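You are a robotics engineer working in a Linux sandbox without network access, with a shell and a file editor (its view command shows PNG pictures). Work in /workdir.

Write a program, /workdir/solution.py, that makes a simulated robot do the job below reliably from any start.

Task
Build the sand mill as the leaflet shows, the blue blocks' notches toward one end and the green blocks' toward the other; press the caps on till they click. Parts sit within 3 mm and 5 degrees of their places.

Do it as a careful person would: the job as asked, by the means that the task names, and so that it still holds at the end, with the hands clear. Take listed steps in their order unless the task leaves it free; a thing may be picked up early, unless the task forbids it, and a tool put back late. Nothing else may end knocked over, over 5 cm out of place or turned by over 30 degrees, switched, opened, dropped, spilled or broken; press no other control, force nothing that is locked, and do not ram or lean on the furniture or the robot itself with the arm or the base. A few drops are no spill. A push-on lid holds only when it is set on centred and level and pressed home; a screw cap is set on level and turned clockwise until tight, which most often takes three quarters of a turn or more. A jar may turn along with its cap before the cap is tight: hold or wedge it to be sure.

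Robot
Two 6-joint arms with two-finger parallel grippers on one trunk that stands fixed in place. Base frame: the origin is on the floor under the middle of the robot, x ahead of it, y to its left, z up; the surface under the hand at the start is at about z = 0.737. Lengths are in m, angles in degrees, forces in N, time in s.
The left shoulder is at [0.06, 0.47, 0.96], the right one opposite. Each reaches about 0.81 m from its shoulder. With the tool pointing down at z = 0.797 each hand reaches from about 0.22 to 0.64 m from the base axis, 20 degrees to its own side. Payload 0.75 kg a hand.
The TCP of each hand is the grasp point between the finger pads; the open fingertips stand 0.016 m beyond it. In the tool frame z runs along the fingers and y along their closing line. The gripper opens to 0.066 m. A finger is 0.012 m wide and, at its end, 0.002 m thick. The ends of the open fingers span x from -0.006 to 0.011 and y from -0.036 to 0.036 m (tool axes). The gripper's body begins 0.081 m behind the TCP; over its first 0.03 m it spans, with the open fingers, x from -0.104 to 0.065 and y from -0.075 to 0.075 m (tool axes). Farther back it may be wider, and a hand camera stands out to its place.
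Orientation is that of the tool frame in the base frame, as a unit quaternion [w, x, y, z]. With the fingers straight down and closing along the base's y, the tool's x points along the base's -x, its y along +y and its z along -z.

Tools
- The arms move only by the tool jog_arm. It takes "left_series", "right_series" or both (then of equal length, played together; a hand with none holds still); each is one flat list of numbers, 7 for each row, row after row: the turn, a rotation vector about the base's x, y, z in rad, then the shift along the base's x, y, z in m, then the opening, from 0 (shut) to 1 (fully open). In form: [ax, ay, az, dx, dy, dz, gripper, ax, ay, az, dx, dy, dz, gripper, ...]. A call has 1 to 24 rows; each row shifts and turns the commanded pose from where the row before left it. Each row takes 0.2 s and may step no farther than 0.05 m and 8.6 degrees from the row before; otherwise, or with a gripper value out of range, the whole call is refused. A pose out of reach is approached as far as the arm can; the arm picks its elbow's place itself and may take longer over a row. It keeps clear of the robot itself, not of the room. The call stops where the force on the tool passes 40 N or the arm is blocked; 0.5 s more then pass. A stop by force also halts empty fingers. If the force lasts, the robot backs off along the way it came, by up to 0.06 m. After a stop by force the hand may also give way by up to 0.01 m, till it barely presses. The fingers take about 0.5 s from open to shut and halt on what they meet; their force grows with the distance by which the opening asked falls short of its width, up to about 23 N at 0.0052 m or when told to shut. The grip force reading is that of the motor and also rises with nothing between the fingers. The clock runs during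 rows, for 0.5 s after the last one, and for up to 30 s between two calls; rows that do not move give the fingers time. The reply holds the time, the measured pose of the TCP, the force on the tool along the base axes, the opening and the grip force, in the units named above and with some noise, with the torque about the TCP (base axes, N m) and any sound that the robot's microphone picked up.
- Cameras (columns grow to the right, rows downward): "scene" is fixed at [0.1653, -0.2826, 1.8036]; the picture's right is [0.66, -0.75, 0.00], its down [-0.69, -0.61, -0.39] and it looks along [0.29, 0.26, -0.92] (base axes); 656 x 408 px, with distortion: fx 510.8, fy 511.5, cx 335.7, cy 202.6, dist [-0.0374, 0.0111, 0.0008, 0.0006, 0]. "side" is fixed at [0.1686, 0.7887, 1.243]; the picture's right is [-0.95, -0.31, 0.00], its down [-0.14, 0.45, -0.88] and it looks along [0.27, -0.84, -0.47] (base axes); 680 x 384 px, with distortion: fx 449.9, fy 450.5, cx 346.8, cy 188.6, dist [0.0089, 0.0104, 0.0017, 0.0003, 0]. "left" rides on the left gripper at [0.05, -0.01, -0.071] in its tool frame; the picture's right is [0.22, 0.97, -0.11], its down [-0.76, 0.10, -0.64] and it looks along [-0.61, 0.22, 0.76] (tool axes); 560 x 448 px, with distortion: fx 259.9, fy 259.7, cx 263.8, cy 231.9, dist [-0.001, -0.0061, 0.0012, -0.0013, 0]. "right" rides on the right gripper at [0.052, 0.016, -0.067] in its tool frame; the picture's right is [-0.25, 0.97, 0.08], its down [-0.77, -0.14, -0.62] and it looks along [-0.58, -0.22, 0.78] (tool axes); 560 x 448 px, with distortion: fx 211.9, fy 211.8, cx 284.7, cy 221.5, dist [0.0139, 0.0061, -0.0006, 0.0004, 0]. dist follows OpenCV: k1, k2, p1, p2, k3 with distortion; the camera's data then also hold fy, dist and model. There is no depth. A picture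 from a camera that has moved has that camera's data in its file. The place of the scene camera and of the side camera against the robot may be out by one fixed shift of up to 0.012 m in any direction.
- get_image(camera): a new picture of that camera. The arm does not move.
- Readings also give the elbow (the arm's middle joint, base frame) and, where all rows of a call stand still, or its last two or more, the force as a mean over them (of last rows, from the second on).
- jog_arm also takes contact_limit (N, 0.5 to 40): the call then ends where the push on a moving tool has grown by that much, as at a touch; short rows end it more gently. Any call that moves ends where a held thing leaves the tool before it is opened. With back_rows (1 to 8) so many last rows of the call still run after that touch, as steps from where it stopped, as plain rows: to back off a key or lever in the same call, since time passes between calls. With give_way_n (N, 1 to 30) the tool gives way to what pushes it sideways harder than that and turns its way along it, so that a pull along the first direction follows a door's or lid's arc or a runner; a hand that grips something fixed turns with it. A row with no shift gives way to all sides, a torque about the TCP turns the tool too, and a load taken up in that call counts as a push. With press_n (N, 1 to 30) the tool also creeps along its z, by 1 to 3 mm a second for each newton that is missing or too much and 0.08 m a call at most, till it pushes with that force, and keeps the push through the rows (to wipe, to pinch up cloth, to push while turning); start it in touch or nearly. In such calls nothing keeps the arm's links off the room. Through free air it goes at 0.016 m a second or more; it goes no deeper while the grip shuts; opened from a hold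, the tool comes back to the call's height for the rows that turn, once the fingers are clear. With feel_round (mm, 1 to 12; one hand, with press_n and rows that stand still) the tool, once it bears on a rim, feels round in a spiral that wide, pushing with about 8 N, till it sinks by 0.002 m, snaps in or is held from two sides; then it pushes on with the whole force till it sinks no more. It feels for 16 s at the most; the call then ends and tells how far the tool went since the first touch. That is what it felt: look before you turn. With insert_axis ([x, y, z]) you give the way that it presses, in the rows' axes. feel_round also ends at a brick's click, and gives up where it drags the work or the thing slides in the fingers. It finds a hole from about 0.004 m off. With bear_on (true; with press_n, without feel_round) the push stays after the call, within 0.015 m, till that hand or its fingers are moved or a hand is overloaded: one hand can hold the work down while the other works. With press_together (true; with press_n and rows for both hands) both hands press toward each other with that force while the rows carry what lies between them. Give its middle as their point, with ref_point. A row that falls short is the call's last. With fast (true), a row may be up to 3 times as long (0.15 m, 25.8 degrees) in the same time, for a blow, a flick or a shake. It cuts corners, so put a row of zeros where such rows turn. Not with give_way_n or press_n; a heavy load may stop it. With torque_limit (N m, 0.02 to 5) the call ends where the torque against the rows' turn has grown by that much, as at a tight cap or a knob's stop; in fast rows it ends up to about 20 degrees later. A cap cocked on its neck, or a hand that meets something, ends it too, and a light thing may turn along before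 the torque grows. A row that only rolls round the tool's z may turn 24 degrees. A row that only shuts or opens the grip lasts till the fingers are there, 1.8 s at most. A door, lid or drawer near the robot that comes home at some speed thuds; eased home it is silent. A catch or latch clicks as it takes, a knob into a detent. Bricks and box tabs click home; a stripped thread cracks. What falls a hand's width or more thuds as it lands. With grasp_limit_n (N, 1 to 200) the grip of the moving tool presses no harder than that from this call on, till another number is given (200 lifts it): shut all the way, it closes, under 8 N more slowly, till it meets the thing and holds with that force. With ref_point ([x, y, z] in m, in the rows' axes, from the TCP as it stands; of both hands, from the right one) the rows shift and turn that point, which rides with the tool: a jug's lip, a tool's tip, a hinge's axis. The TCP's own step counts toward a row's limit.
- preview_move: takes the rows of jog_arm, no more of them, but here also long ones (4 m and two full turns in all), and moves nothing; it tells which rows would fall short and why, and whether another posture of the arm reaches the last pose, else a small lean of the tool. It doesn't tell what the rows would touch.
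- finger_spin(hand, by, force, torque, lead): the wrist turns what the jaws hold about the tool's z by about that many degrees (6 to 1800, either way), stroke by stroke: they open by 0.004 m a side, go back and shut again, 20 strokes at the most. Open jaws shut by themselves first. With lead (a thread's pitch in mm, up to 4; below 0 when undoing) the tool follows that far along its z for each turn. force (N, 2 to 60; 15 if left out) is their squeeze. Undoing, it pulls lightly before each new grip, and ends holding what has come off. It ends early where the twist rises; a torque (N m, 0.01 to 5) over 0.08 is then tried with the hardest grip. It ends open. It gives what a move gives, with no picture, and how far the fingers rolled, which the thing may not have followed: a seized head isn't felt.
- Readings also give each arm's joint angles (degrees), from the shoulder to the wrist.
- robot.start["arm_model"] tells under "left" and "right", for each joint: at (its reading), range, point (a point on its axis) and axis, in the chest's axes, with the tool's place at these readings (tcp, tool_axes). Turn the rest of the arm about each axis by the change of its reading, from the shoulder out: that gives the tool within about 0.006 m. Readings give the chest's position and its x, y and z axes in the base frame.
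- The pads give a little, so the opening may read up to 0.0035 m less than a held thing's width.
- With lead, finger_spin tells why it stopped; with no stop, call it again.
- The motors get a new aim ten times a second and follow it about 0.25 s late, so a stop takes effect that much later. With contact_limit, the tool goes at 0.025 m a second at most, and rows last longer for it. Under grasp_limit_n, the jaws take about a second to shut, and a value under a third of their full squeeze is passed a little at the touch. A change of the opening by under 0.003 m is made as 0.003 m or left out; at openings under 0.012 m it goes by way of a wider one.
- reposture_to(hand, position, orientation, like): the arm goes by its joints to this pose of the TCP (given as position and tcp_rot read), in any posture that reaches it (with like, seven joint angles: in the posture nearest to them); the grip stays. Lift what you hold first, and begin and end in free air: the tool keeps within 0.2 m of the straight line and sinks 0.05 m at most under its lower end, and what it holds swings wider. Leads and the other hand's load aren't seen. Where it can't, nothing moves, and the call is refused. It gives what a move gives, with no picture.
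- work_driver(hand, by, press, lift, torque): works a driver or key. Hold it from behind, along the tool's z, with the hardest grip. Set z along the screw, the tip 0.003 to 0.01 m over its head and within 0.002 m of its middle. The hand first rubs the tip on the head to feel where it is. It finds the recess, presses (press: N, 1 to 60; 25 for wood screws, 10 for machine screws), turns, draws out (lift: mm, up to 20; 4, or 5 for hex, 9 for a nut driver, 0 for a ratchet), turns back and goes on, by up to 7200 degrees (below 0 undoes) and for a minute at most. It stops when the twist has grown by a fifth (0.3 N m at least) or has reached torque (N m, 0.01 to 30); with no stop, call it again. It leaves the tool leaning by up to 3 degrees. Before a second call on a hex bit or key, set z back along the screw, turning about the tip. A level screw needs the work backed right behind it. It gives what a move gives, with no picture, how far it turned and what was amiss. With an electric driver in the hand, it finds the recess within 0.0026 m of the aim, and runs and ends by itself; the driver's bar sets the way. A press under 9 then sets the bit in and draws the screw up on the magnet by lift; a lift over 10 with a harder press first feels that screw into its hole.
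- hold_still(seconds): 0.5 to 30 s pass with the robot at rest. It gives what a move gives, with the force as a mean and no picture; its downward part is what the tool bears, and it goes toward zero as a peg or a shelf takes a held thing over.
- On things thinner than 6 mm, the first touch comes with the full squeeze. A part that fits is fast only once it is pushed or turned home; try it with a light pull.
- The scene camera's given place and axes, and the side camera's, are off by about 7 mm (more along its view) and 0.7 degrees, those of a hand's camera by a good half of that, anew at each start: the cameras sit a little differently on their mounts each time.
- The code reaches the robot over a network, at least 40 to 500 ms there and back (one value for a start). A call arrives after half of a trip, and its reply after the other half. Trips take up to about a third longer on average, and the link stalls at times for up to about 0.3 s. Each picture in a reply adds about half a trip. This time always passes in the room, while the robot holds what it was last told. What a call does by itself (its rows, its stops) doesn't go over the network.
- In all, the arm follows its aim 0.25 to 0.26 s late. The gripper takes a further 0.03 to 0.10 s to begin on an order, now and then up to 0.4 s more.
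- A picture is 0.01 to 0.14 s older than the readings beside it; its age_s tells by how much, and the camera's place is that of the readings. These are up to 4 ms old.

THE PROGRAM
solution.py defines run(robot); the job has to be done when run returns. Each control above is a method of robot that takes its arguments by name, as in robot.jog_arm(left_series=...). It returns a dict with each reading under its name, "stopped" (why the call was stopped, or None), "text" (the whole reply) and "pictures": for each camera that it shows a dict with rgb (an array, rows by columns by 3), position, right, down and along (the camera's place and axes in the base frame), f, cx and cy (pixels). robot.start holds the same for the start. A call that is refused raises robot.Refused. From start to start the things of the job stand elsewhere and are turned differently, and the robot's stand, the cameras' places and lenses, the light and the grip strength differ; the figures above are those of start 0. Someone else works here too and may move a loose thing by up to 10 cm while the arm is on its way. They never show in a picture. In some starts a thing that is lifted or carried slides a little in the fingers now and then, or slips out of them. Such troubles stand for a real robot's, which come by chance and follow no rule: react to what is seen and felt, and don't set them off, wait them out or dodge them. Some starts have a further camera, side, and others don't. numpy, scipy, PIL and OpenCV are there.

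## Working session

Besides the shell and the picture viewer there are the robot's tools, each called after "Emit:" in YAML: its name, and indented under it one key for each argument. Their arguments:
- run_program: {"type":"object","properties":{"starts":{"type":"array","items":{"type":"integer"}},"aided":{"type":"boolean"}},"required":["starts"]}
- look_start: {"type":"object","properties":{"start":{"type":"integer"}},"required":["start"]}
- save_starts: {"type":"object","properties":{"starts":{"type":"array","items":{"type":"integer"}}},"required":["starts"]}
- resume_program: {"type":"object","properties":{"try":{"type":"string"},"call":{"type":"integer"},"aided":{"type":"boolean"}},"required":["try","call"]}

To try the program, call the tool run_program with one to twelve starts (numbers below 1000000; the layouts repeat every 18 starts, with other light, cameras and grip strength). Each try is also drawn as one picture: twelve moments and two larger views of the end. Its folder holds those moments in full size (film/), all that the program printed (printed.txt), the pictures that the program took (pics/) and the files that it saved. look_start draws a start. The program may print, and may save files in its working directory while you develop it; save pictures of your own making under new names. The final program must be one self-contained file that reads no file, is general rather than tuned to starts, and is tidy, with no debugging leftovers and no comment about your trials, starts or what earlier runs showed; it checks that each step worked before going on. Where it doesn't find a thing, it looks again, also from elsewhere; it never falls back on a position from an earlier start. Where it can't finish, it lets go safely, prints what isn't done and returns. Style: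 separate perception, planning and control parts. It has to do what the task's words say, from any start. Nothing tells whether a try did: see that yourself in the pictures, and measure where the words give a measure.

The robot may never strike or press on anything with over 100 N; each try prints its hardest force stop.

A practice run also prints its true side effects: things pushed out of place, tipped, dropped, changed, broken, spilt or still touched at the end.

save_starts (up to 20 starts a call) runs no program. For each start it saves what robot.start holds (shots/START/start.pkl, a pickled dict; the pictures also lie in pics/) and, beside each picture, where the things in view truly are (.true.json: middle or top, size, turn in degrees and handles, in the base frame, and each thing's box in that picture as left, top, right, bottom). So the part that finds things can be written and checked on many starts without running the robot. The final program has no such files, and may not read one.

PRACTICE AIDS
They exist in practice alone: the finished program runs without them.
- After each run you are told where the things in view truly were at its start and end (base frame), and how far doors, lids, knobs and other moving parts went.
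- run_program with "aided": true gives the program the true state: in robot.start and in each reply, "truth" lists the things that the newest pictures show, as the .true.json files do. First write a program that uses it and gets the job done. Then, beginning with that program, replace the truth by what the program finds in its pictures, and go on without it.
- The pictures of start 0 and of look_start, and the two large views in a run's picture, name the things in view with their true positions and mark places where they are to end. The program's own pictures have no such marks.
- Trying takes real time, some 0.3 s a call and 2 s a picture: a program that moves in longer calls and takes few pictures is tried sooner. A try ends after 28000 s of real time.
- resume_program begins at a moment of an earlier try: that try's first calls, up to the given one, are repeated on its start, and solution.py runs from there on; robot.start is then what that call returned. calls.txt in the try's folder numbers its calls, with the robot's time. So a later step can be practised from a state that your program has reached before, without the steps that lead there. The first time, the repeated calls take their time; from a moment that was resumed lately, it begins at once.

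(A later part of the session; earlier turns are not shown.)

```bash
cd /workdir && cat dev/hooks.py dev/ed.py dev/build.py dev/load.py dev/ov.py dev/show.py dev/t_plan.py dev/par.sh dev/common.py dev/tw.py; ls runs; cat runs/014_start15/log.txt | head -150
```

```text
# ---- development recorder ----
import pickle as _pk, time as _time, traceback as _tb, os as _os
np.set_printoptions(precision=1,suppress=True,linewidth=200); _U=np.r_[[1/DEG]*3,[1000]*3]
_LOG=[]; _SNAPS=[]
def log(*a): _LOG.append('%4d %5.0f '%(REC.n,REC.clock)+' '.join(str(x) for x in a))
def _snap(W):
    P=W.parts
    return dict(n=REC.n,size=W.size.values,level=W.level.values,fixed=dict(W.fixed_cameras),
        parts=[(KINDS.index(p.kind),p.frame,p.stance,LEAFLET.index(p.seat) if p.seat else None) for p in P],
        arms=[dict(errors=a.errors.values,slack=a.slack,mount=a.mount,angles=a.angles,opening=a.opening,hold=a.hold,load=P.index(a.load) if a.load in P else None) for a in W.arms])
class _Rec:
    def __init__(s, robot):
        s.r=robot; s.start=robot.start; s.Refused=robot.Refused; s.log=[]; s.n=0; s.clock=0; s.truth={}; s.last=robot.start
    def __getattr__(s, name):
        def call(**kw):
            try: o=getattr(s.r,name)(**kw)
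            except s.Refused as e:
                s.log.append((name,kw,str(e))); print('REFUSED',name,e); raise
            s.n+=1; s.clock=o.get('clock',s.clock)
            k=dict(o)
            if 'pictures' in o: k['pictures']={c:{**p,'rgb':None} for c,p in o['pictures'].items()}
            s.log.append((name,kw,k))
            if name!='get_image':
                s.last=o; s.truth={}
                odd=[l for l in o['text'].split('\n') if l and not l.startswith(('clock','left_','right_','chest','left joints','right joints','hardest','stops so far'))]
                if odd: log('   ##',odd)
            else:
                o['pictures'][kw['camera']]['n']=s.n
                for t in o.get('truth') or []: s.truth[(t['name'],tuple(t['centre']))]=t
            return o
        return call
_TN={'base':'mill base','blue block':'blue side block','green block':'green side block','cap':'post cap','bridge':'mill bridge','hopper':'sand hopper','red wheel':'red paddle wheel','yellow wheel':'yellow paddle wheel','wheel rest':'wheel rest'}
def _err(p):
    T=[t for t in REC.truth.values() if t['name']==_TN[p.kind.name]]
    if not T: return ''
    t=min(T,key=lambda t:norm(p.middle-t['centre'])); y=wrap(heading(p.frame)/DEG-t['yaw']-180*(p.kind is GREEN_BLOCK),360 if p.kind in BLOCKS else 180)
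    return 'e%s'%((p.middle-t['centre'])*1000)+('' if p.kind in (CAP,)+WHEELS else '%.1f'%y)
def _wrap(cls,name,before=None,after=None):
    f=getattr(cls,name) if cls else globals()[name]
    def g(*a,**k):
        c=before(*a,**k) if before else None
        r=f(*a,**k)
        if after: after(c,r,*a,**k)
        return r
    if cls: setattr(cls,name,g)
    else: globals()[name]=g
def _view_after(c,v,W,camera,picture): v.n=picture.get('n'); v.name=camera
_wrap(World,'view',None,_view_after)
def _track_before(W,views,parts,*a,**k):
    s=_snap(W); _SNAPS.append(dict(s,views=[(v.name,v.n) for v in views],which=[W.parts.index(p) for p in parts],a=a,k=k)); return s
def _track_after(s,r,W,views,parts,*a,**k):
    t=[]
    for p in parts:
        H=[i for i,x in enumerate(W.arms) if x.load is p]
        d=twist_between(s['arms'][H[0]]['hold'],W.arms[H[0]].hold)*_U if H else twist_between(s['parts'][W.parts.index(p)][1],p.frame)*_U
        t.append('%s %.2f d%s %s'%(p.kind.name[:3],r[p],d if H or p.seat else d[2:5],_err(p)))
    log('  see',''.join(v.name[0] for v in views),*t,*['slack%s'%(x.slack*_U)[3:] for x in W.arms if x is views[0].arm])
_wrap(World,'track',_track_before,_track_after)
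def _h(h,*a,**k):
    t=h.transfer; log('TRANSFER',t.part.kind.name,t.arm.name,'seat' if t.seat else 'table','cost %.1f'%t.cost,'from',t.part.frame[:2,3]*1000,'to',t.goal[:2,3]*1000,'spot',t.grasp.spot*1000,'tilt %d'%(np.arccos(-(t.goal@t.grasp.tool(1))[2,2])/DEG),'lean %d'%(t.grasp.lean/DEG))
_wrap(Handling,'__init__',None,lambda c,r,h,*a,**k:_h(h))
for _n in ('seize','release','carry','align','press','put_down','insert'):
    if hasattr(Handling,_n): _wrap(Handling,_n,lambda h,*a,_n=_n,**k:(log(' '+_n),_SNAPS.append(dict(_snap(h.world),step=_n))))
def _glide_after(c,r,crew,arm,tool,*a,**k): log('  glide z%.0f miss'%(tool[2,3]*1000),twist_between(arm.tool(),tool)*_U,'F',np.array(REC.last[arm.name+'_force']))
_wrap(Crew,'glide',None,_glide_after)
_wrap(Drive,'settle',lambda *a,**k:REC.n,lambda c,r,d,target,point,*a,**k:log('  settle',REC.n-c,miss_at(d.arm.tool(),target,point)*_U))
_wrap(Drive,'grip',None,lambda c,r,d,o,**k:log('  grip %.1f -> %.1f'%(o*1000,d.arm.opening*1000)))
_wrap(Crew,'__init__',None,lambda c,r,crew,*a:globals().update(CREW=crew))
_wrap(Crew,'survey',None,lambda c,r,crew:log('survey',len(crew.world.parts),'scale %.3f'%crew.world.scale,list(crew.world.fixed_cameras)))
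def _setback(s,*a): Exception.__init__(s,*a); log('!!SETBACK',*a)
Setback.__init__=_setback
_run=run
def run(robot):
    global REC
    REC=_Rec(robot)
    try: _run(REC)
    except Exception: print(_tb.format_exc()[-200:]); log(_tb.format_exc())
    finally:
        T=CREW.world.table
        with open('rec.pkl','wb') as f: _pk.dump((dict(robot.start),REC.log,BUILD),f)
        with open('snaps.pkl','wb') as f: _pk.dump((_SNAPS+[dict(_snap(CREW.world),step='end')],T and T.__dict__),f)
        with open('log.txt','w') as f: f.write(__import__('re').sub(r'\[ +','[',__import__('re').sub(r'(?<=[\d.])  +',' ','\n'.join(_LOG)))+'\n')
        print('cpu',round(_time.process_time()),'pics',sum(l[0]=='get_image' for l in REC.log),'calls',REC.n,'setbacks',sum('!!SET' in l for l in _LOG))
import re
def sub(f,a,b,n=1):
    p='/workdir/'+(f if '/' in f else 'src/'+[x for x in __import__('os').listdir('/workdir/src') if x.startswith(f)][0]); s=open(p).read()
    assert s.count(a)>=1 and (n==0 or s.count(a)==n),(f,s.count(a),a); open(p,'w').write(s.replace(a,b))
def redef(f,name,new,cls=None):
    """replace a def/class (by name; optional class) with new text"""
    p='/workdir/src/'+[x for x in __import__('os').listdir('/workdir/src') if x.startswith(f)][0]; s=open(p).read()
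    import ast; t=ast.parse(s); pool=t.body if cls is None else [c for c in t.body if getattr(c,'name','')==cls][0].body
    N=[n for n in pool if getattr(n,'name','')==name] or [n for c in t.body if isinstance(c,ast.ClassDef) for n in c.body if getattr(n,'name','')==name]
    assert len(N)==1,(name,len(N)); n=N[0]; L=s.split('\n'); a=min([n.lineno]+[d.lineno for d in n.decorator_list])-1
    if new.strip(): L[a:n.end_lineno]=new.strip('\n').split('\n')
    else:
        while a and not L[a-1].strip(): a-=1
        del L[a:n.end_lineno]
    open(p,'w').write('\n'.join(L))
import sys,glob,time,os
# build.py [final] [extra files...]
a=sys.argv[1:]; s=''.join(open(f).read() for f in sorted(glob.glob('/workdir/src/*.py')))
if a[:1]!=['final']:
    tag=time.strftime('%d%H%M%S'); s+=''.join(open('/workdir/dev/'+f+'.py').read() for f in a+['hooks'])+f'BUILD="{tag}"\n'
    os.makedirs('/workdir/old/builds',exist_ok=True); open(f'/workdir/old/builds/{tag}.py','w').write(s)
open('/workdir/solution.py','w').write(s); compile(s,'solution.py','exec'); print(len(s.splitlines()),'lines')
import sys,os,json,pickle,glob,time
for f in sorted(glob.glob('/workdir/src/*.py'))+['/workdir/dev/common.py']: exec(compile(open(f).read(),f,'exec'))
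np.set_printoptions(precision=2,suppress=True,linewidth=170); U=np.r_[[1/DEG]*3,[1000]*3]
KN={'mill base':BASE,'blue side block':BLUE_BLOCK,'green side block':GREEN_BLOCK,'post cap':CAP,'mill bridge':BRIDGE,'sand hopper':HOPPER,'red paddle wheel':RED_WHEEL,'yellow paddle wheel':YELLOW_WHEEL,'wheel rest':WHEEL_REST}
def record(d):
    start,log,build=pickle.load(open(d+'/rec.pkl','rb'))
    F=sorted((f for f in glob.glob(d+'/pics/*.png') if '/000_' not in f),key=lambda f:int(os.path.basename(f).split('_')[0])); k=0
    for name,kw,o in log:
        if name=='get_image': o['pictures'][kw['camera']]['file']=F[k]; k+=1
    return start,log,build
def pic(p): return {**p,'rgb':cv2.imread(p['file'])[:,:,::-1]}
def rundir(s):
    if '/' in str(s): return s
    if '_' in str(s): a,b=s.split('_'); return '/workdir/runs/%03d_start%s'%(int(a),b)
    return sorted(glob.glob(f'/workdir/runs/*_start{s}'))[-1]
class Replay:
    Refused=ValueError
    def __init__(s,d): s.start,s.log,_=record(d); s.n=0
    def __getattr__(s,name):
        def call(**kw):
            n,k,o=s.log[s.n]; s.n+=1; assert n==name and k.get('camera')==kw.get('camera'),(s.n,n,name)
            return {'pictures':{c:pic(p) for c,p in o['pictures'].items()}} if name=='get_image' else o
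        return call
class Run:
    def __init__(s,d):
        s.d=rundir(d); s.start,s.log,_=record(s.d); s.snaps,s.table=pickle.load(open(s.d+'/snaps.pkl','rb'))
    def world(s,n,seen=None):
        """state at the last snapshot at or before call n"""
        q=[q for q in s.snaps if q['n']<=n and (seen is None or ('views' in q)==seen)]; q=[x for x in q if x['n']==q[-1]['n']][0 if seen else -1]
        W=World(s.start); W.size.values=q['size']; W.level.values=q['level']; W.fixed_cameras=q['fixed']; W.table=TableMap.__new__(TableMap); W.table.__dict__=s.table
        for k,f,st,se in q['parts']:
            p=Part(KINDS[k],f,W.size,st); p.seat=None if se is None else LEAFLET[se]; W.parts.append(p)
        for a,x in zip(W.arms,q['arms']):
            a.errors.values=x['errors']; a.slack,a.mount,a.angles,a.opening,a.hold=[x[k] for k in('slack','mount','angles','opening','hold')]; a.load=None if x['load'] is None else W.parts[x['load']]
            a.lens.frame=a.mount; a.lens.clear=1-a.lens.covered(a.hand(pose(),FULL_OPENING)[:2],5)
        V=[W.view(c,pic(s.log[m-1][2]['pictures'][c])) for c,m in q.get('views',[])]
        return W,V,q
    def img(s,n):
        o=s.log[n-1]; return cv2.imread(o[2]['pictures'][o[1]['camera']]['file'])
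exec(open('/workdir/dev/load.py').read())
# ov.py run zoom crop n...
R=Run(sys.argv[1]); k=int(sys.argv[2]); c=int(sys.argv[3]); ims=[]
for n in map(int,sys.argv[4:]):
    W,V,q=R.world(n,True); P=[W.parts[i] for i in q['which']]; r=W.track(V,P,*q['a'],**q['k']); print(q['n'],{p.kind.name:round(float(m),2) for p,m in r.items()})
    for v in V:
        O=[Outline(v,p,W.parts,4) for p in P]; [o.search(2) for o in O]
        if c:
            ctr=v.project(P[0].middle[None])[0]; x,y=np.clip(ctr-c/2,0,v.size-c).astype(int); ims.append(draw(v,O,k)[y*k:(y+c)*k,x*k:(x+c)*k])
        else: ims.append(draw(v,O,k))
mont(ims,min(len(ims),max(1,1400//ims[0].shape[1])),'/workdir/out/a.png')
exec(open('/workdir/dev/load.py').read())
R=Run(sys.argv[1]); N=[int(x) for x in sys.argv[3:]]; mont([R.img(n) for n in N],min(len(N),int(1400/600/float(sys.argv[2]))),'/workdir/out/a.png',float(sys.argv[2]))
exec(open('/workdir/dev/tw.py').read())
s=int(sys.argv[1]); W=true_world(s); t0=time.time(); out=[]
def desc(t): T=t.goal@t.grasp.tool(W.scale); return '%s%s%s(%.1f p%d)'%('' if t.seat else '*',t.part.kind.name[:3],t.arm.name[0].upper(),t.cost,np.arccos(-T[2,2])/DEG)+('lean%d'%(t.grasp.lean/DEG) if t.grasp.lean else '')
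def do(t,drag=False):
    a=t.arm; o=t.grasp.opening(W.scale); a.opening=o; G=t.grasp.tool(W.scale); f=''
    if plan_path(W,a,t.way_in[0]) is None: f+='!in'
    if not drag:
        t.part.frame=t.part.frame@t.symmetry; a.angles=a.solve(shifted(t.part.frame@t.grasp.tool(W.scale,True),t.lift*UP)); a.load=t.part; a.hold=inverse(G); a.opening=t.grasp.width
        if plan_path(W,a,a.solve(shifted(t.goal@G,t.rise*UP))) is None: f+='!carry'
    a.load=None; t.part.frame=t.goal; t.part.seat=t.seat; way,_=way_out(a,t.goal@G,o,surroundings(W)); a.angles=way[-1]; a.opening=o
    if plan_path(W,a,a.park) is None: f+='!out'
    a.angles=a.park; out.append(desc(t)+f)
def full(H):
    for i in np.ndindex(H.least.shape):
        while np.isfinite(H.least[i]) and not H.checked(*i): pass
    return H.least[0]
def why(seat):
    print('WHY',s,seat.kind.name,*out)
    for p in W.of_kind(seat.kind):
        if p.seat: continue
        A=where_it_lies(W,p); B=Holds(W,p,[W.seat_frame(seat)],seat.rise*W.scale,False); ra=np.isfinite(A.least[0]).sum(1); rb=np.isfinite(B.least[0]).sum(1); a=full(A); b=full(B)
        print('  at',p.frame[:3,3],'start reach',ra,'ok',np.isfinite(a).sum(1),a.min(1),'end reach',rb,'ok',np.isfinite(b).sum(1),b.min(1),'both',(a+b).min(1),'checks',len(A.ways),len(B.ways),'clearings',len(clearings(W,p,[W.work_space()])[0]))
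for k in range(8):
    site,inway=plan_site(W)
    if site is W.base.frame: break
    if inway:
        t=plan_clearing(W,inway[0],[W.work_space(f) for f in slide(W.base.frame,site,4)])
        if t is None: out.append('!clear'); break
        do(t)
    else:
        t=plan_drag(W,site)
        if t is None: out.append('!drag'); break
        do(t,True)
out.append('site %s %d cost %.1f t%d |'%(W.base.frame[:2,3],heading(W.base.frame)/DEG,building_costs(W,W.base.frame[None])[0],time.time()-t0))
for seat in LEAFLET:
    for k in range(3):
        t=plan_fitting(W,seat)
        if (t is None or k==1 and not t.seat) and os.environ.get('WHY'): why(seat)
        if t is None: out.append('!FAIL '+seat.kind.name); p=[p for p in W.of_kind(seat.kind) if not p.seat][0]; p.frame=W.seat_frame(seat); p.seat=seat; break
        do(t)
        if t.seat: break
print(s,' '.join(out),'t%d'%(time.time()-t0))
#!/bin/bash
# par.sh script args... : runs script on each arg, two at a time
export OMP_NUM_THREADS=1 OPENBLAS_NUM_THREADS=1; S=$1; shift; rm -f /tmp/par_*; i=100
for a in "$@"; do i=$((i+1)); echo "python3 $S $a > /tmp/par_$i 2>&1"; done | xargs -P 2 -I{} bash -c "{}"; cat /tmp/par_*
import sys,os,json,pickle,glob,time
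sys.path.insert(0,'/workdir/dev')
from mont import mont
NAMES={'blue side block':'blue','green side block':'green','mill base':'base','post cap':'cap','mill bridge':'bridge','sand hopper':'hopper','red paddle wheel':'red','yellow paddle wheel':'yellow','wheel rest':'rest'}
def truth(s):
    th={}
    for f in glob.glob(f'/workdir/shots/{s%18}/pics/000_*.true.json')+glob.glob(f'/workdir/shots/{s%18+18}/pics/000_*.true.json'):
        for t in json.load(open(f))['things']:
            if not any(k[0]==t['name'] and np.linalg.norm(np.array(k[1])-t['centre'])<0.005 for k in th): th[(t['name'],tuple(t['centre']))]=t
    return [th[k] for k in sorted(th)]
def true_scale(T):
    t=[t for t in T if t['name']=='mill base'][0]; return sum(t['size'])/(0.2+0.13+0.1915)
def true_table(T):
    return np.mean([t['centre'][2]-t['size'][2]/2 for t in T if NAMES.get(t['name']) in('blue','green','base','cap','bridge','hopper','rest')])
def true_frame(t,z0):
    n=NAMES[t['name']]; c=list(t['centre'])
    if n not in('red','yellow'): c[2]=z0
    return pose(turn(2,t['yaw']*DEG),c)
def draw(view,outs,k=2,crop=None):
    im=cv2.resize(view.image[:,:,::-1].astype(np.uint8),None,fx=k,fy=k,interpolation=cv2.INTER_CUBIC)
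    for o in outs:
        if o.view is not view or not len(o.points): continue
        px=view.project(o.places()); m=o.misses()
        for p,mm,q in zip(px,m,o.quality):
            c=(0,255,0) if abs(mm)<0.5 and q>0.1 else (0,255,255) if abs(mm)<1 and q>0.1 else (0,0,255)
            if abs(p).max()<2000: cv2.circle(im,tuple(int(round(x)) for x in ((p+0.5)*k-0.5)*16),12,c,-1,cv2.LINE_AA,4)
    if crop:
        px=np.vstack([view.project(o.places()) for o in outs if o.view is view]+[np.zeros((0,2))])
        c=(px.min(0)+px.max(0))/2 if len(px) else view.size/2
        x,y=np.clip(c-np.array(crop)/2,0,view.size-crop).astype(int); im=im[y*k:(y+crop[1])*k,x*k:(x+crop[0])*k]
    return im
exec(open('/workdir/dev/load.py').read())
def true_world(s):
    st=pickle.load(open(f'/workdir/shots/{s}/start.pkl','rb')); W=World(st); T=truth(s)
    W.size.values[0]=true_scale(T); W.level.values[0]=true_table(T)
    for t in T:
        if t['name'] in KN:
            k=KN[t['name']]; W.parts.append(Part(k,W.standing(k,0,(t['yaw']+180*(k is GREEN_BLOCK))*DEG,t['centre']),W.size))
    V=[]
    for s2 in (s%18,s%18+18,s%18+36):
        st2=pickle.load(open(f'/workdir/shots/{s2}/start.pkl','rb')); V+=[View(st2['pictures'][c]) for c in ('scene','side') if c in st2['pictures']]
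    W.table=TableMap(W.level.values[0],V,W.parts)
    for a in W.arms: a.angles=a.park
    return W
002_start0
004_start0
005_start2
006_start16
008_start0
008_start18
009_start0
011_start1
011_start10
011_start13
011_start14
011_start5
011_start9
012_start20
012_start21
012_start22
012_start24
012_start27
012_start29
012_start32
012_start35
013_start15
013_start16
013_start3
013_start8
014_start15
014_start3
014_start8
015_start0
015_start15
015_start3
  18 34 grip 22.0 -> 21.6
  20 36 grip 44.0 -> 43.7
  22 38 grip 66.0 -> 65.5
  40 74 grip 22.0 -> 22.3
  42 76 grip 44.0 -> 44.4
  44 78 grip 66.0 -> 66.0
  50 89 survey 14 scale 0.920 ['scene', 'side']
  50 89 TRANSFER blue block left seat cost 5.6 from [367.1 187.1] to [389.6 -85.6] spot [48. 0. 44.] tilt 29 lean 0
  50 89 seize
  52 123 see l blu 0.96 d[-0.1 -0. 0.4] e[-3.9 0.5 -0.1]-0.1 slack[0. -0. 0.1]
  53 125 glide z793 miss [0.5 0.2 0.2 0.6 1.4 -0.1] F [1.5 -2.7 1.8]
  54 125 see l blu 0.90 d[0.1 -0. 0.1] e[-3.9 0.6 -0. ]-0.0 slack[0. -0. -0.1]
  54 125 settle 0 [0.4 0.2 0.3 0.6 1.5 0.1]
  55 127 grip 0.0 -> 17.7
  56 129 glide z828 miss [0.1 -0.2 0. 0.9 -0.3 3. ] F [0.7 -1.6 -5.7]
  57 129 see l blu 0.74 d[0.2 -0. -0.3 -0.2 -0.1 -0. ] e[-4.1 0.1 0.1]-0.3 slack[0. -0. -0.1]
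  57 129 insert
  57 129 carry
  63 148 see lr blu 0.85 d[-0.2 2.6 0.3 2.4 0.1 1.2] e[-5.9 0.1 -1. ]-0.1 bas 0.96 d[-0. -0.1 -0.2] e[-5.4 0.2 0.2]0.1 slack[-0.2 -0.4 -1.4]
  64 150 glide z973 miss [-0.5 0.1 -0.3 0.4 -0.9 2.9] F [11.7 -13.5 1.4]
  64 150 align
  69 156 settle 5 [-0.2 0.1 -0.3 0.4 -0.4 -0.6]
  71 156 see lr blu 0.75 d[-0.2 0. -0. 0. 0.1 0. ] e[-6.2 -0.6 -1.6]-0.5 bas 0.97 d[0.1 -0.1 0.2] e[-5.5 0.4 0.2]0.2 slack[-0.5 -0.6 -1.8]
  72 158 glide z962 miss [0. 0.1 -0.2 0.4 -0.1 -0.7] F [0.6 -2.8 2.9]
  74 158 see lr blu 0.85 d[0.1 -0.1 0. -0.1 -0.1 -0.1] e[-5.7 -0.3 -1.1]-0.7 bas 0.96 d[-0. -0. -0.1] e[-5.5 0.4 0.2]0.2 slack[-0.3 -0.5 -2. ]
  75 160 glide z937 miss [0. -0.1 0.1 -0. 0.2 -0.9] F [1.3 -0.3 2.5]
  76 161 glide z913 miss [-0. -0.3 -0.1 -0.5 0.9 -1.2] F [1.1 -0.6 3.5]
  77 163 glide z890 miss [0.2 0.1 -0.1 -0. -0.4 -2.4] F [1.7 -0.9 3.3]
  78 164 glide z867 miss [0. 0.2 0. 0.1 -0.1 -0.7] F [1. 0. 2.2]
  79 166 glide z843 miss [-0. 0.2 -0. 0.2 0.4 1.1] F [1.2 -1.6 1.5]
  80 167 glide z817 miss [-0. -0. 0.2 -0. 0.9 2.1] F [-1.3 -0.7 3.1]
  81 168 glide z802 miss [0.4 -0.1 -0. -0.2 0.9 -3.8] F [0.4 -1.3 6.8]
  83 168 see lr blu 0.74 d[0. -0.3 -0.1 -0.2 0. -0.2] e[-5.9 -0.9 -2.5]0.2 bas 0.90 d[-0.2 -0.1 -0.3] e[-5.6 -0. 0.3]0.0 slack[-0.9 -0.7 -3.4]
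  83 168 release
  84 170 grip 32.4 -> 32.9
  87 172 see lr blu 0.74 d[0.2 -0. 0.4 0.2 -0.5 1.6] e[-5.5 -0.6 -4. ]0.4 bas 0.86 d[0. -0. -0.2] e[-5.6 -0.1 0.3]0.1 slack[-0.9 -0.5 -3.5]
  87 172 TRANSFER blue block right seat cost 9.4 from [537.7 62.7] to [323.5 -78.1] spot [-48. 0. 44.] tilt 29 lean 0
  87 172 seize
  90 182 see r blu 0.97 d[-0.1 0.2 0.1] e[-4.2 -1.2 -0. ]-0.0 slack[-0. -0. -0.3]
  91 185 glide z833 miss [0. 0. 0. -1.5 -0.4 -1.8] F [1.7 0.5 4.4]
  92 185 see r blu 0.97 d[-0.1 0.2 0. ] e[-4. -1.1 -0. ]-0.1 slack[-0. -0. -0.5]
  93 187 glide z793 miss [0.3 -0. 0. -0.2 1.9 1.2] F [-1.6 -3.4 2.6]
  94 187 see r blu 0.91 d[0.1 -0. 0.3] e[-4. -0.8 -0. ]-0.0 slack[-0. -0. -0.7]
  95 188 settle 1 [-0.3 -0.2 -0. 0. 0.5 0.7]
  96 189 grip 0.0 -> 17.9
  97 191 glide z827 miss [0.2 -0.2 0.4 0.3 1.2 4.3] F [0.4 1.3 -6.3]
  98 191 see r blu 0.93 d[0.1 -0. -0.1 -0.6 -0.1 -0.3] e[-4. -1. 0.2]-0.2 slack[-0. -0. -0.5]
  98 191 insert
  98 191 carry
 102 202 see rl blu 0.89 d[0.5 -0.1 0.3 0. -0.6 -0.1] e[-5.5 0.4 -0.7]-1.1 bas 0.85 d[-0.1 0. 0.1] e[-5.6 0.1 0.2]-0.1 slack[-0.2 0.5 -0.9]
 103 203 glide z972 miss [-0.1 0.1 0. 0.5 -1.2 0.8] F [-0.5 0.6 2.9]
 103 203 align
 105 205 settle 2 [0.1 0.5 0.2 -0.5 0.4 -1.1]
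 107 205 see rl blu 0.78 d[0.2 -0.1 0. -0.1 -0.2 -0. ] e[-6.1 -0.1 -1.2]-0.3 bas 0.86 d[0. -0.4 0.2] e[-6. 0.3 0.2]-0.1 slack[-0.2 0.6 -1.5]
 108 208 glide z961 miss [0.1 -0. 0. -1. -0.1 0.1] F [-1.1 0.7 2. ]
 110 208 see rl blu 0.77 d[-0.2 -0. 0. 0.2 0.2 -0.2] e[-6.1 0.4 -2.4]-1.0 bas 0.85 d[0.1 -0. -0.1] e[-6. 0.2 0.2]0.0 slack[-0.2 0.8 -2. ]
 111 210 glide z935 miss [0.1 -0.2 -0.1 -0.6 -0.4 -1.1] F [0.1 -0.9 4.2]
 112 211 glide z911 miss [-0.2 0.1 -0. -0.3 0.3 -1.1] F [1. 0.9 2.4]
 113 212 glide z888 miss [0.1 0.3 0.1 -0.5 0.4 0.8] F [1.1 -0.1 3.2]
 114 214 glide z862 miss [-0. 0.1 0.3 -0.4 0.1 1.2] F [-0.1 1.5 3.1]
 115 215 glide z836 miss [0.2 -0.3 0.1 -0.3 0.5 -0.6] F [1. 0.7 2.6]
 116 217 glide z811 miss [0.1 0.1 0.1 -0.1 0.1 -0.4] F [0.7 2. 2.5]
 117 218 glide z801 miss [-0.5 0.2 -0.2 -0.7 -0. -3.5] F [-2.1 -3.4 11.3]
 119 218 see rl blu 0.71 d[-0.1 0.1 0.5 -0.1 -0.2 -0. ] e[-5.1 0.6 -3.1]-1.2 bas 0.86 d[0. -0. 0.3] e[-6. 0.5 0.3]0.0 slack[-0.5 0.9 -3.4]
 119 218 release
 120 220 grip 32.4 -> 32.0
 123 222 see rl blu 0.89 d[-0.2 0.2 -0. 0.4 -0.2 1.6] e[-6.4 0.4 -4.1]-1.0 bas 0.85 d[-0.1 -0. -0.4] e[-6. 0.1 0.3]-0.0 slack[-0.5 1.1 -3.5]
 123 222 TRANSFER red wheel right seat cost 4.2 from [293.4 -287.8] to [357.8 -67.3] spot [0. 0. 31.] tilt 5 lean 0
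 123 222 seize
 126 231 see r red 0.78 d[-0.1 -0.1 0. ] e[-6.6 0.2 -0.1] slack[0. -0. -0.2]
 127 233 glide z827 miss [-0.5 -0. 0. -0.7 -1.7 0.3] F [0.1 0.8 4.5]
 128 233 see r red 0.79 d[0. -0.4 0.3] e[-7.1 0.5 -0.1] slack[0. -0. -0.]
 128 233 settle 0 [-0.4 0. 0.1 -1.1 -1.4 0.1]
 129 234 grip 0.0 -> 32.2
 130 237 glide z892 miss [0.1 -0.1 -0.1 1.1 1.7 0.5] F [0. 0.2 -6.3]
 131 237 see r red 0.86 d[-0.1 -0.3 -0.2 0.2 0.1 0.4] e[-6.9 -0.7 -1. ] slack[0. -0. -0.]
 131 237 insert
 131 237 carry
 136 252 see rl red 0.85 d[-0. -0.4 0. -0. -0. -0. ] e[-5.3 -0.4 -2.2] bas 0.93 d[-0.1 0.8 -0.1] e[-5.3 -0. 0.3]-0.1 slack[0.2 0.6 -2. ]
 137 257 glide z845 miss [-0. -0. -0.2 -0.7 -1. 0.3] F [0.8 1. 2.9]
 137 257 align
 138 258 settle 1 [0. -0.1 -0.1 -0.4 -0.8 0.3]
 140 258 see rl red 0.56 d[0.1 -0.5 -0. 0. -0. 0. ] e[-5.6 -0.4 -3.9] bas 0.94 d[0. -0.5 0.2] e[-5.8 0.2 0.4]-0.1 slack[-0.3 0.7 -3.5]
 141 260 glide z834 miss [0.2 -0. -0. -0.7 -0.5 2.2] F [1. 1.8 4.2]
 143 260 see rl red 0.51 d[-0. -0.4 -0. -0.1 0. -0. ] e[-5.5 0. -3.2] bas 0.93 d[0. 0.2 0.2] e[-5.6 0.4 0.3]-0.1 slack[-0.5 0.6 -3.4]
 145 260 see rl red 0.49 d[0.1 -0.3 0.1 0. -0.1 0.1] e[-5.6 0.1 -3.3] bas 0.94 d[0. -0. -0.] e[-5.6 0.4 0.3]-0.1 slack[-0.5 0.6 -3.5]
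 145 260 release
 146 263 grip 47.1 -> 47.1
 149 265 see rl red 0.51 d[0. 0.1 -0. -0.1 -0. 0.8] e[-5.9 -0. -4.4] bas 0.94 d[-0. -0.2 -0. ] e[-5.8 0.3 0.2]-0.1 slack[-0.4 0.8 -2.7]
 149 265 TRANSFER green block right seat cost 2.2 from [453. -132.1] to [389.1 -85.8] spot [32. 0. 62.] tilt 15 lean 0
 149 265 seize
 152 274 see r gre 0.96 d[0.1 -0. 0.2] e[-6. -0.9 -0. ]-0.2 slack[0. -0. -0.8]
 153 276 glide z808 miss [0.1 0.2 0.1 -1. 1.1 0.8] F [-7.6 -5.4 2.7]
 154 276 see r gre 0.97 d[0.1 0.1 -0.3] e[-5.9 -1.2 -0.1]-0.1 slack[-0. 0. -0.6]
 154 276 settle 0 [0. 0.1 0.3 -0.8 0.7 0.5]
 155 277 grip 0.0 -> 17.7
 156 279 glide z843 miss [0.2 -0.4 -0.3 0.8 -0. 4.2] F [0.6 0.7 -6.7]
 157 279 see r gre 0.93 d[-0.5 0.1 -0.8 0.5 0.5 0. ] e[-5.7 -0.9 -0.1]-0.4 slack[-0. 0. -0.4]
 157 279 insert
 157 279 carry
 161 288 see rl gre 0.94 d[0.9 0. 0.2 0. -0.9 -0.2] e[-5.4 -1.1 -1.4]0.1 bas 0.93 d[0.1 0.8 -0. ] e[-5.1 0.3 0.3]-0.0 slack[0.1 0.6 -1.2]
 162 289 glide z988 miss [0.3 -0.2 0.3 -0.3 0. 3.3] F [9.1 8.7 -0.6]
 162 289 align
 163 290 settle 1 [0.2 -0.1 0.1 0.3 0.7 1.7]
 165 290 see rl gre 0.93 d[0. -0.1 0. -0.1 -0.2 -0. ] e[-5.6 -0.4 -1.7]-0.2 bas 0.94 d[0.1 -0.1 0.1] e[-5.1 0.4 0.2]0.0 slack[0.2 0.5 -1.5]
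 166 292 glide z977 miss [0.2 -0.3 -0. 0.3 -0.1 0.2] F [1.2 0.8 2.3]
 168 292 see rl gre 0.91 d[-0. -0.2 -0. -0.1 0.1 -0. ] e[-5.4 -0.7 -1.1]0.0 bas 0.94 d[-0. -0. -0.3] e[-5.1 0. 0.2]-0.0 slack[0.4 0.5 -1.5]
 169 294 glide z951 miss [0.2 -0.1 -0.1 -0.2 0.6 0.9] F [0.6 0.5 2. ]
 170 296 glide z925 miss [-0. 0. -0.2 0.1 -0. 0.2] F [0.9 1. 1.9]
 171 297 glide z900 miss [-0.1 -0. -0. -0.1 0.1 -1.1] F [1.6 0.9 2.3]
 172 299 glide z876 miss [-0.1 0.1 -0. -0. 0.6 -0.5] F [1.2 1.1 3.2]
 173 300 glide z864 miss [-0.3 0.2 -0.1 -0.3 -0.1 -4.6] F [1.1 -0.6 7.7]
 175 300 see rl gre 0.89 d[-0.3 -0.5 0.2 -0.7 0.4 0.4] e[-4.8 -0.9 -1.4]-0.2 bas 0.90 d[-0. 0.5 0. ] e[-4.7 0.1 0.1]-0.0 slack[0.2 0.6 -1.1]
 175 300 release
 176 302 grip 32.4 -> 32.7
 179 304 see rl gre 0.81 d[-0.2 -0.1 -0.3 -0.5 -0.2 1.7] e[-5.4 -1.1 -4.3]-0.3 bas 0.93 d[-0.2 -0.3 -0.3] e[-5. -0.2 0.4]-0.2 slack[0.3 0.7 -2.2]
 179 304 TRANSFER green block left seat cost 5.2 from [451.7 169.3] to [324.1 -78. ] spot [-32. 0. 62.] tilt 14 lean 0
 179 304 seize
 182 315 see l gre 0.97 d[-0. 0.3 0.1] e[-4. -0.6 -0.1]-0.8 slack[-0. -0. -0.5]
 183 317 glide z808 miss [0.1 0.1 0.2 0.7 1.3 -0.3] F [14.4 -12.2 -3.2]
 184 317 see l gre 0.97 d[0. -0.1 0.3] e[-4.1 -0.3 -0.1]-0.8 slack[-0. -0. -0.3]
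 184 317 settle 0 [0.1 0. 0.3 0.7 1.7 -0.5]
 185 319 grip 0.0 -> 17.7
 186 320 glide z843 miss [-0.2 -0.1 -0. 0.8 -1. 3.3] F [6.1 -6. -5.7]
 187 320 see l gre 0.97 d[-0.3 0.1 -0.5 0.3 0.2 -0.1] e[-4. -0.7 -1. ]-0.6 slack[-0. -0. -0.2]
 187 320 insert
 187 320 carry
 192 334 see lr gre 0.97 d[-0.1 0.1 0. 0.1 0.1 -0. ] e[-5.5 0.1 -1.5]-0.1 bas 0.86 d[0.2 -0.5 0.4] e[-5.5 0.2 0.3]-0.0 slack[-0.1 -0.1 -1.3]
 193 336 glide z989 miss [-0.3 -0.4 0.1 -1.2 0. 5.1] F [12. -16.1 3.1]
 193 336 align
 195 338 settle 2 [-0.1 -0.4 -0. -0.4 -0.1 -1.4]
 197 338 see lr gre 0.97 d[0.1 0. 0. 0.1 -0.1 -0. ] e[-5.9 0.2 -1.8]-0.1 bas 0.84 d[0.2 0.2 0.1] e[-5.3 0.3 0.2]0.1 slack[-0.2 -0.2 -1.8]
 198 340 glide z977 miss [-0.1 -0.2 0.2 -0.5 0.2 0. ] F [11.1 -15.2 2.7]
 200 340 see lr gre 0.97 d[-0.1 -0.1 0. -0.1 0.1 0. ] e[-5.8 0.2 -2. ]-0.1 bas 0.83 d[0. -0. -0.3] e[-5.3 -0. 0.2]0.2 slack[-0.2 -0.1 -2. ]
 201 342 glide z952 miss [0.1 -0. 0. -0. -0.1 0.4] F [10.1 -14.4 1.7]
 202 344 glide z927 miss [0.1 0.1 -0.1 0. -0.3 0.2] F [1.4 -0.5 2.9]
 203 345 glide z902 miss [0.1 0.1 0.3 0.6 -0.6 -0.2] F [-0.4 -1.7 2.3]
 204 346 glide z877 miss [0.1 0.1 -0.1 0. -0.4 -1.5] F [-0.4 0. 3. ]
 205 348 glide z865 miss [0.1 0.1 -0.1 -0.1 0.2 -4.1] F [1.1 -0.6 6. ]
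 207 348 see lr gre 0.94 d[-0.1 -0.3 0.1 -0.4 0. 0.1] e[-5.8 0.4 -1.1]-0.7 bas 0.88 d[-0.3 -0. 0.2] e[-5.3 0.1 0.1]-0.1 slack[-0. -0.4 -1.2]
 207 348 release
 208 350 grip 32.4 -> 32.7
 211 352 see lr gre 0.91 d[-0. -0.2 0.3 0. 0. 0.6] e[-6.3 1.3 -5.5]-0.8 bas 0.96 d[0.2 -0.1 -0. ] e[-5.4 0.1 0.2]0.1 slack[-0.1 -0.4 -1.7]
 211 352 TRANSFER yellow wheel right seat cost 2.2 from [283.7 -376.1] to [354.8 -96.5] spot [0. 0. 21.] tilt 13 lean 0
 211 352 seize
 214 363 see r yel 0.94 d[-0.2 -0.9 -0.6] e[-8.2 0.3 -0.1] slack[0.1 0.1 -0.2]
 215 365 glide z818 miss [0.1 0.1 -0. -2. -1.3 0.9] F [0.8 1.9 3.9]
 216 365 see r yel 0.90 d[0.1 0.3 -0. ] e[-7.9 0.2 -0.1] slack[0. 0. 0.2]
 217 367 settle 1 [0.5 -0.3 -0. -0.4 0.2 0.7]
 218 368 grip 0.0 -> 32.2
```

```bash
cd /workdir && tail -n +150 runs/014_start15/log.txt | cut -c1-210; python3 - <<'E'
import pickle
s,l,b=pickle.load(open('runs/014_start15/rec.pkl','rb'))
print([x for x in l if x[0]=='jog_arm'][-1][2]['text'])
print([x for x in l if x[0]=='get_image'][-1][2]['truth'][:3])
E
```

```text
 218 368 grip 0.0 -> 32.2
 219 370 glide z883 miss [-0.1 0. 0.2 -0.4 -0.3 1.5] F [0.4 0.6 -6.4]
 220 370 see r yel 0.83 d[-0.2 0.2 0.1 0.1 0.1 0.5] e[-7.3 0.5 -1.2] slack[0. 0. 0.1]
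 220 370 insert
 220 370 carry
 224 380 see rl yel 0.89 d[0.2 1. 0.1 -0.1 -0.1 0.3] e[-5.7 -0. -1.4] bas 0.89 d[-0.1 -0.2 0.1] e[-5.7 0.3 0.2]-0.0 slack[0. 0.5 -0.7]
 225 383 glide z907 miss [-0. 0.1 -0. 0.6 0.2 -1.3] F [1.1 0.8 3.8]
 225 383 align
 225 383 settle 0 [-0. 0.1 -0. 0.6 0.2 -1.2]
 227 383 see rl yel 0.66 d[0.1 0.8 0. 0.3 -0. -0.6] e[-6.3 0.8 -0.8] bas 0.95 d[-0.1 0. -0. ] e[-5.7 0.2 0.2]-0.1 slack[-0.2 1. -1.9]
 228 386 glide z896 miss [-0.2 0. 0.1 -1.2 -0.5 -0.3] F [3.9 5.7 10.3]
 230 386 see rl yel 0.58 d[0.1 -0. -0.1 -0.7 -0.1 0.2] e[-6.2 0.9 -2.2] bas 0.93 d[-0. 0.2 0.1] e[-5.4 0.4 0.2]-0.1 slack[-0.2 1. -1.7]
 231 387 glide z892 miss [-0.2 0.3 -0. -1.1 -1.2 -4. ] F [0.6 1.7 9.9]
 233 387 see rl yel 0.63 d[0.1 -0.6 -0.2 -0.2 -0.1 0.1] e[-5.9 1.2 -2.7] bas 0.96 d[-0. -0. 0.] e[-5.5 0.4 0.2]-0.1 slack[-0.2 0.9 -1.7]
 233 387 release
 234 389 grip 47.1 -> 47.1
 237 391 see rl yel 0.45 d[-0. 0. 0.1 0.6 -0.1 0.5] e[-6.7 -0.3 -6. ] bas 0.93 d[0.1 -0.2 -0. ] e[-5.6 0.4 0.2]-0.0 slack[-0. 1. -2.7]
 237 391 TRANSFER bridge right seat cost 2.0 from [429.2 -342.1] to [356.4 -81.6] spot [22. 0. 29.] tilt 0 lean 0
 237 391 seize
 240 400 see r bri 0.97 d[0.1 -0. 0.2] e[-6.9 -0.9 -0.4]-0.4 slack[0. -0. -0.7]
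 241 402 glide z779 miss [0. -0.2 -0.1 -0. -0.1 0.4] F [2. -0.3 4.1]
 242 402 see r bri 0.94 d[-0. -0.2 0.2] e[-7.1 -0.7 -0.4]-0.4 slack[0. -0. -0.4]
 242 402 settle 0 [0. -0.2 -0.1 -0.3 0.1 0.1]
 243 404 grip 0.0 -> 10.1
 244 405 glide z813 miss [0.1 -0. -0.1 0. 0.5 0.8] F [0.3 -0.5 -6.1]
 245 405 see r bri 0.92 d[-0. -0. 0.1 -0.1 0. 0.1] e[-7.7 -0.3 -0.2]-0.4 slack[0. -0. -0.3]
 245 405 insert
 245 405 carry
 249 416 see rl bri 0.94 d[-0.1 -0.1 -0. -0.1 0. -0. ] e[-6.1 -0.3 -1.2]0.0 bas 0.93 d[0.1 0.3 -0.3] e[-5.3 0.2 0.2]0.0 slack[0.2 0.5 -1.5]
 250 418 glide z959 miss [-0.3 -0. 0.1 1.1 -0.6 1.4] F [-0.7 0.9 3. ]
 250 418 align
 254 422 settle 4 [-0.2 0.5 0. -0.6 0.6 -0.3]
 256 422 see rl bri 0.91 d[-0.1 0.1 0. 0. 0. 0. ] e[-5.9 -0.3 -1.6]-0.0 bas 0.93 d[-0. 0.3 0.5] e[-4.9 0.7 0.2]0.0 slack[0.2 0.5 -2.3]
 257 424 glide z948 miss [-0.3 -0. -0. 0.5 -0.1 0.9] F [-0.1 -0.1 2.4]
 259 424 see rl bri 0.82 d[0. 0.1 -0. 0. -0. 0. ] e[-5.6 0.4 -2. ]0.1 bas 0.92 d[0. 0.1 0.3] e[-4.8 1. 0.2]0.0 slack[-0. 0.1 -3.1]
 260 426 glide z921 miss [0.1 -0.3 -0. 0.1 0.5 -0.1] F [0.4 -2.5 3.5]
 261 427 glide z907 miss [0.1 -0.2 -0. -0.2 0.7 -3.4] F [0. 0.7 7.7]
 263 427 see rl bri 0.83 d[-0.4 -0.5 -0. -0.2 0.3 -0. ] e[-5.3 -0.3 -1.6]0.1 bas 0.91 d[-0. -0.2 -0.7] e[-5. 0.3 0.1]0.0 slack[0.2 0.5 -1.6]
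 263 427 release
 264 429 grip 25.0 -> 25.3
 267 431 see rl bri 0.84 d[0.1 -0.1 -0. 0.6 0.6 2.1] e[-5.4 -0.1 -4.5]0.0 bas 0.90 d[-0. 0. 0.4] e[-5. 0.7 0.3]0.0 slack[0.2 0.5 -4.4]
 267 431 TRANSFER cap left seat cost 4.9 from [215. 70.3] to [384.8 -127.2] spot [0. 0. 9.5] tilt 50 lean 0
 267 431 seize
 271 443 see l cap 0.82 d[0. -0.7 -0.5] e[-5.7 -0.2 -0.6] slack[0.1 0. 0.3]
 272 445 glide z759 miss [0.2 0.5 -0.2 0.4 1. -1. ] F [1.6 -0.5 1.6]
 273 445 see l cap 0.61 d[-0. 0.2 0.3] e[-5.5 0.2 -0.6] slack[0. 0. 0.1]
 273 445 settle 0 [0.2 0.5 -0.2 0.7 1.4 -0.8]
 274 447 grip 0.0 -> 15.4
 275 448 glide z795 miss [0.4 0.3 0.1 -1. 1.3 -2.9] F [4.4 -5.8 -5.5]
 276 448 see l cap 0.82 d[0.2 -1.6 -0.2 -0.4 0.1 0.2] e[-5.2 0.1 0.5] slack[0. 0. 0.]
 276 448 insert
 276 448 carry
 280 459 see lr cap 0.88 d[-0.3 -1. 0.3 1.4 0.1 1.3] e[-5.4 -1.3 -0.3] bas 0.80 d[0. 0.1 -0. ] e[-4.9 0.6 0.2]0.1 slack[-0.2 0.1 -0.3]
 281 460 glide z942 miss [-0.2 0.1 -0.3 -0.8 -1.1 2. ] F [-8. 12.2 -1.5]
 281 460 align
 283 463 settle 2 [0.1 -0.1 0.1 0.8 -0.1 1. ]
 285 463 see lr cap 0.65 d[-0.1 -1. 0. -0.2 0. 0.1] e[-6. -1.1 -0. ] bas 0.82 d[0.1 -0.1 -0.5] e[-5. 0.1 0.2]0.2 slack[-0.2 0.3 -0.9]
 287 465 settle 2 [0.7 -0.1 0.3 0.3 0.1 -0.2]
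 289 465 see lr cap 0.74 d[-0. -0.6 0. -0.1 0. 0. ] e[-5.3 -0.6 -0.4] bas 0.84 d[0. -0.3 -0.5] e[-5.3 -0.4 0.2]0.2 slack[-0.1 0.6 -1.2]
 295 472 settle 6 [0.3 -0.5 0.5 -0.5 -0.7 1.3]
 297 472 see lr cap 0.78 d[-0.1 -0.6 0. -0.2 0. 0.3] e[-5.9 -0.8 -0.8] bas 0.83 d[-0. 0. -0.1] e[-5.3 -0.5 0.2]0.2 slack[-0.1 0.6 -1.3]
 303 479 settle 6 [0.8 -0.5 0.7 -0.4 0.2 1.9]
 305 479 see lr cap 0.85 d[-0.1 0.1 0. 0.1 -0. -0.1] e[-6.1 -0.4 -1.2] bas 0.84 d[-0. -0. -0.1] e[-5.3 -0.7 0.1]0.1 slack[-0.2 0.7 -1.2]
 306 481 glide z931 miss [0.1 -0.2 -0.2 -0.8 0.1 -0.2] F [-4.3 7.1 2.9]
 308 481 see lr cap 0.90 d[-0. 0.3 0. -0. 0. 0. ] e[-5.9 -0.7 -1.2] bas 0.81 d[-0.1 0.1 -0.2] e[-5.2 -0.9 0.2]0.1 slack[-0.3 0.8 -1.1]
 309 483 glide z924 miss [0.7 0.2 -0.3 -2.5 1. -6.7] F [3.6 -3.8 7.7]
 311 483 see lr cap 0.71 d[0.1 -0.9 -0.1 -0.1 -0. 0.2] e[-5.7 -0.5 -0.8] bas 0.78 d[-0.6 2. 0.2] e[-5.2 -0.7 -0.9]-0.5 slack[-0.2 0.5 -1. ]
 311 483 release
 312 485 grip 30.6 -> 30.4
 315 486 see lr cap 0.23 d[-0. -0. -0.3 -0.6 1.7 0.4] e[-5.4 0.7 -7.3] bas 0.82 d[-0.3 -0.3 1.5] e[-5.6 -0.1 0.2]0.2 slack[-0.2 -0. -1.4]
 315 486 !!SETBACK the cap isn't where it was
 315 486 Traceback (most recent call last):
  File "solution.py", line 2034, in run
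    try: _run(REC)
         ~~~~^^^^^
  File "solution.py", line 1954, in run
    handling.insert()
    ~~~~~~~~~~~~~~~^^
  File "solution.py", line 2000, in g
    r=f(*a,**k)
  File "solution.py", line 1921, in insert
    self.observe(self.world.base)
    ~~~~~~~~~~~~^^^^^^^^^^^^^^^^^
  File "solution.py", line 1789, in observe
    return self.crew.observe(self.cameras, [self.part, *parts], **options)
           ~~~~~~~~~~~~~~~~~^^^^^^^^^^^^^^^^^^^^^^^^^^^^^^^^^^^^^^^^^^^^^^
  File "solution.py", line 1770, in observe
    raise Setback(f"the {part.kind.name} isn't where it was")
<run_path>.Setback: the cap isn't where it was

clock: 486.2
left_position: [0.396, -0.0916, 0.9639]
left_tcp_rot: [0.278, 0.594, 0.696, -0.292]
left_force: [9.3, -12.3, -0.5]
left_torque: [0.04, -0.05, 0.14]
left_grip_width: 0.0304
left_finger_force: 0.0
left_joint angles: [51.6, 38.7, 0.0, 62.5, 37.9, 43.8, -49.0]
left_elbow: [0.2051, 0.286, 1.1569]
right_position: [0.4125, -0.2052, 0.9428]
right_tcp_rot: [0.045, -0.054, 0.828, 0.556]
right_force: [0.9, -0.4, 2.8]
right_torque: [0.02, -0.01, 0.07]
right_grip_width: 0.0658
right_finger_force: 0.1
right_joint angles: [12.8, 17.2, 0.0, 117.6, 82.8, 65.1, -48.9]
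right_elbow: [0.202, -0.4378, 1.229]
left joints allow a turn about the tool's z of: [120.0, -220.0]
chest position: [-0.0001, 0.0, 0.9601]
chest axes: [[1.0, 0.0, 0.0], [0.0, 1.0, 0.0], [0.0, 0.0, 1.0]]
[{'name': 'mill base', 'centre': [0.364, -0.081, 0.83], 'size': [0.185, 0.12, 0.177], 'yaw': -98.0, 'tilt': 0, 'foot_top_z': [0.742, 0.919]}, {'name': 'blue side block', 'centre': [0.397, -0.085, 0.781], 'size': [0.116, 0.018, 0.048], 'yaw': 82.0, 'tilt': 0, 'foot_top_z': [0.757, 0.805]}, {'name': 'blue side block', 'centre': [0.331, -0.077, 0.781], 'size': [0.116, 0.018, 0.048], 'yaw': 83.0, 'tilt': 0, 'foot_top_z': [0.757, 0.805]}]
```

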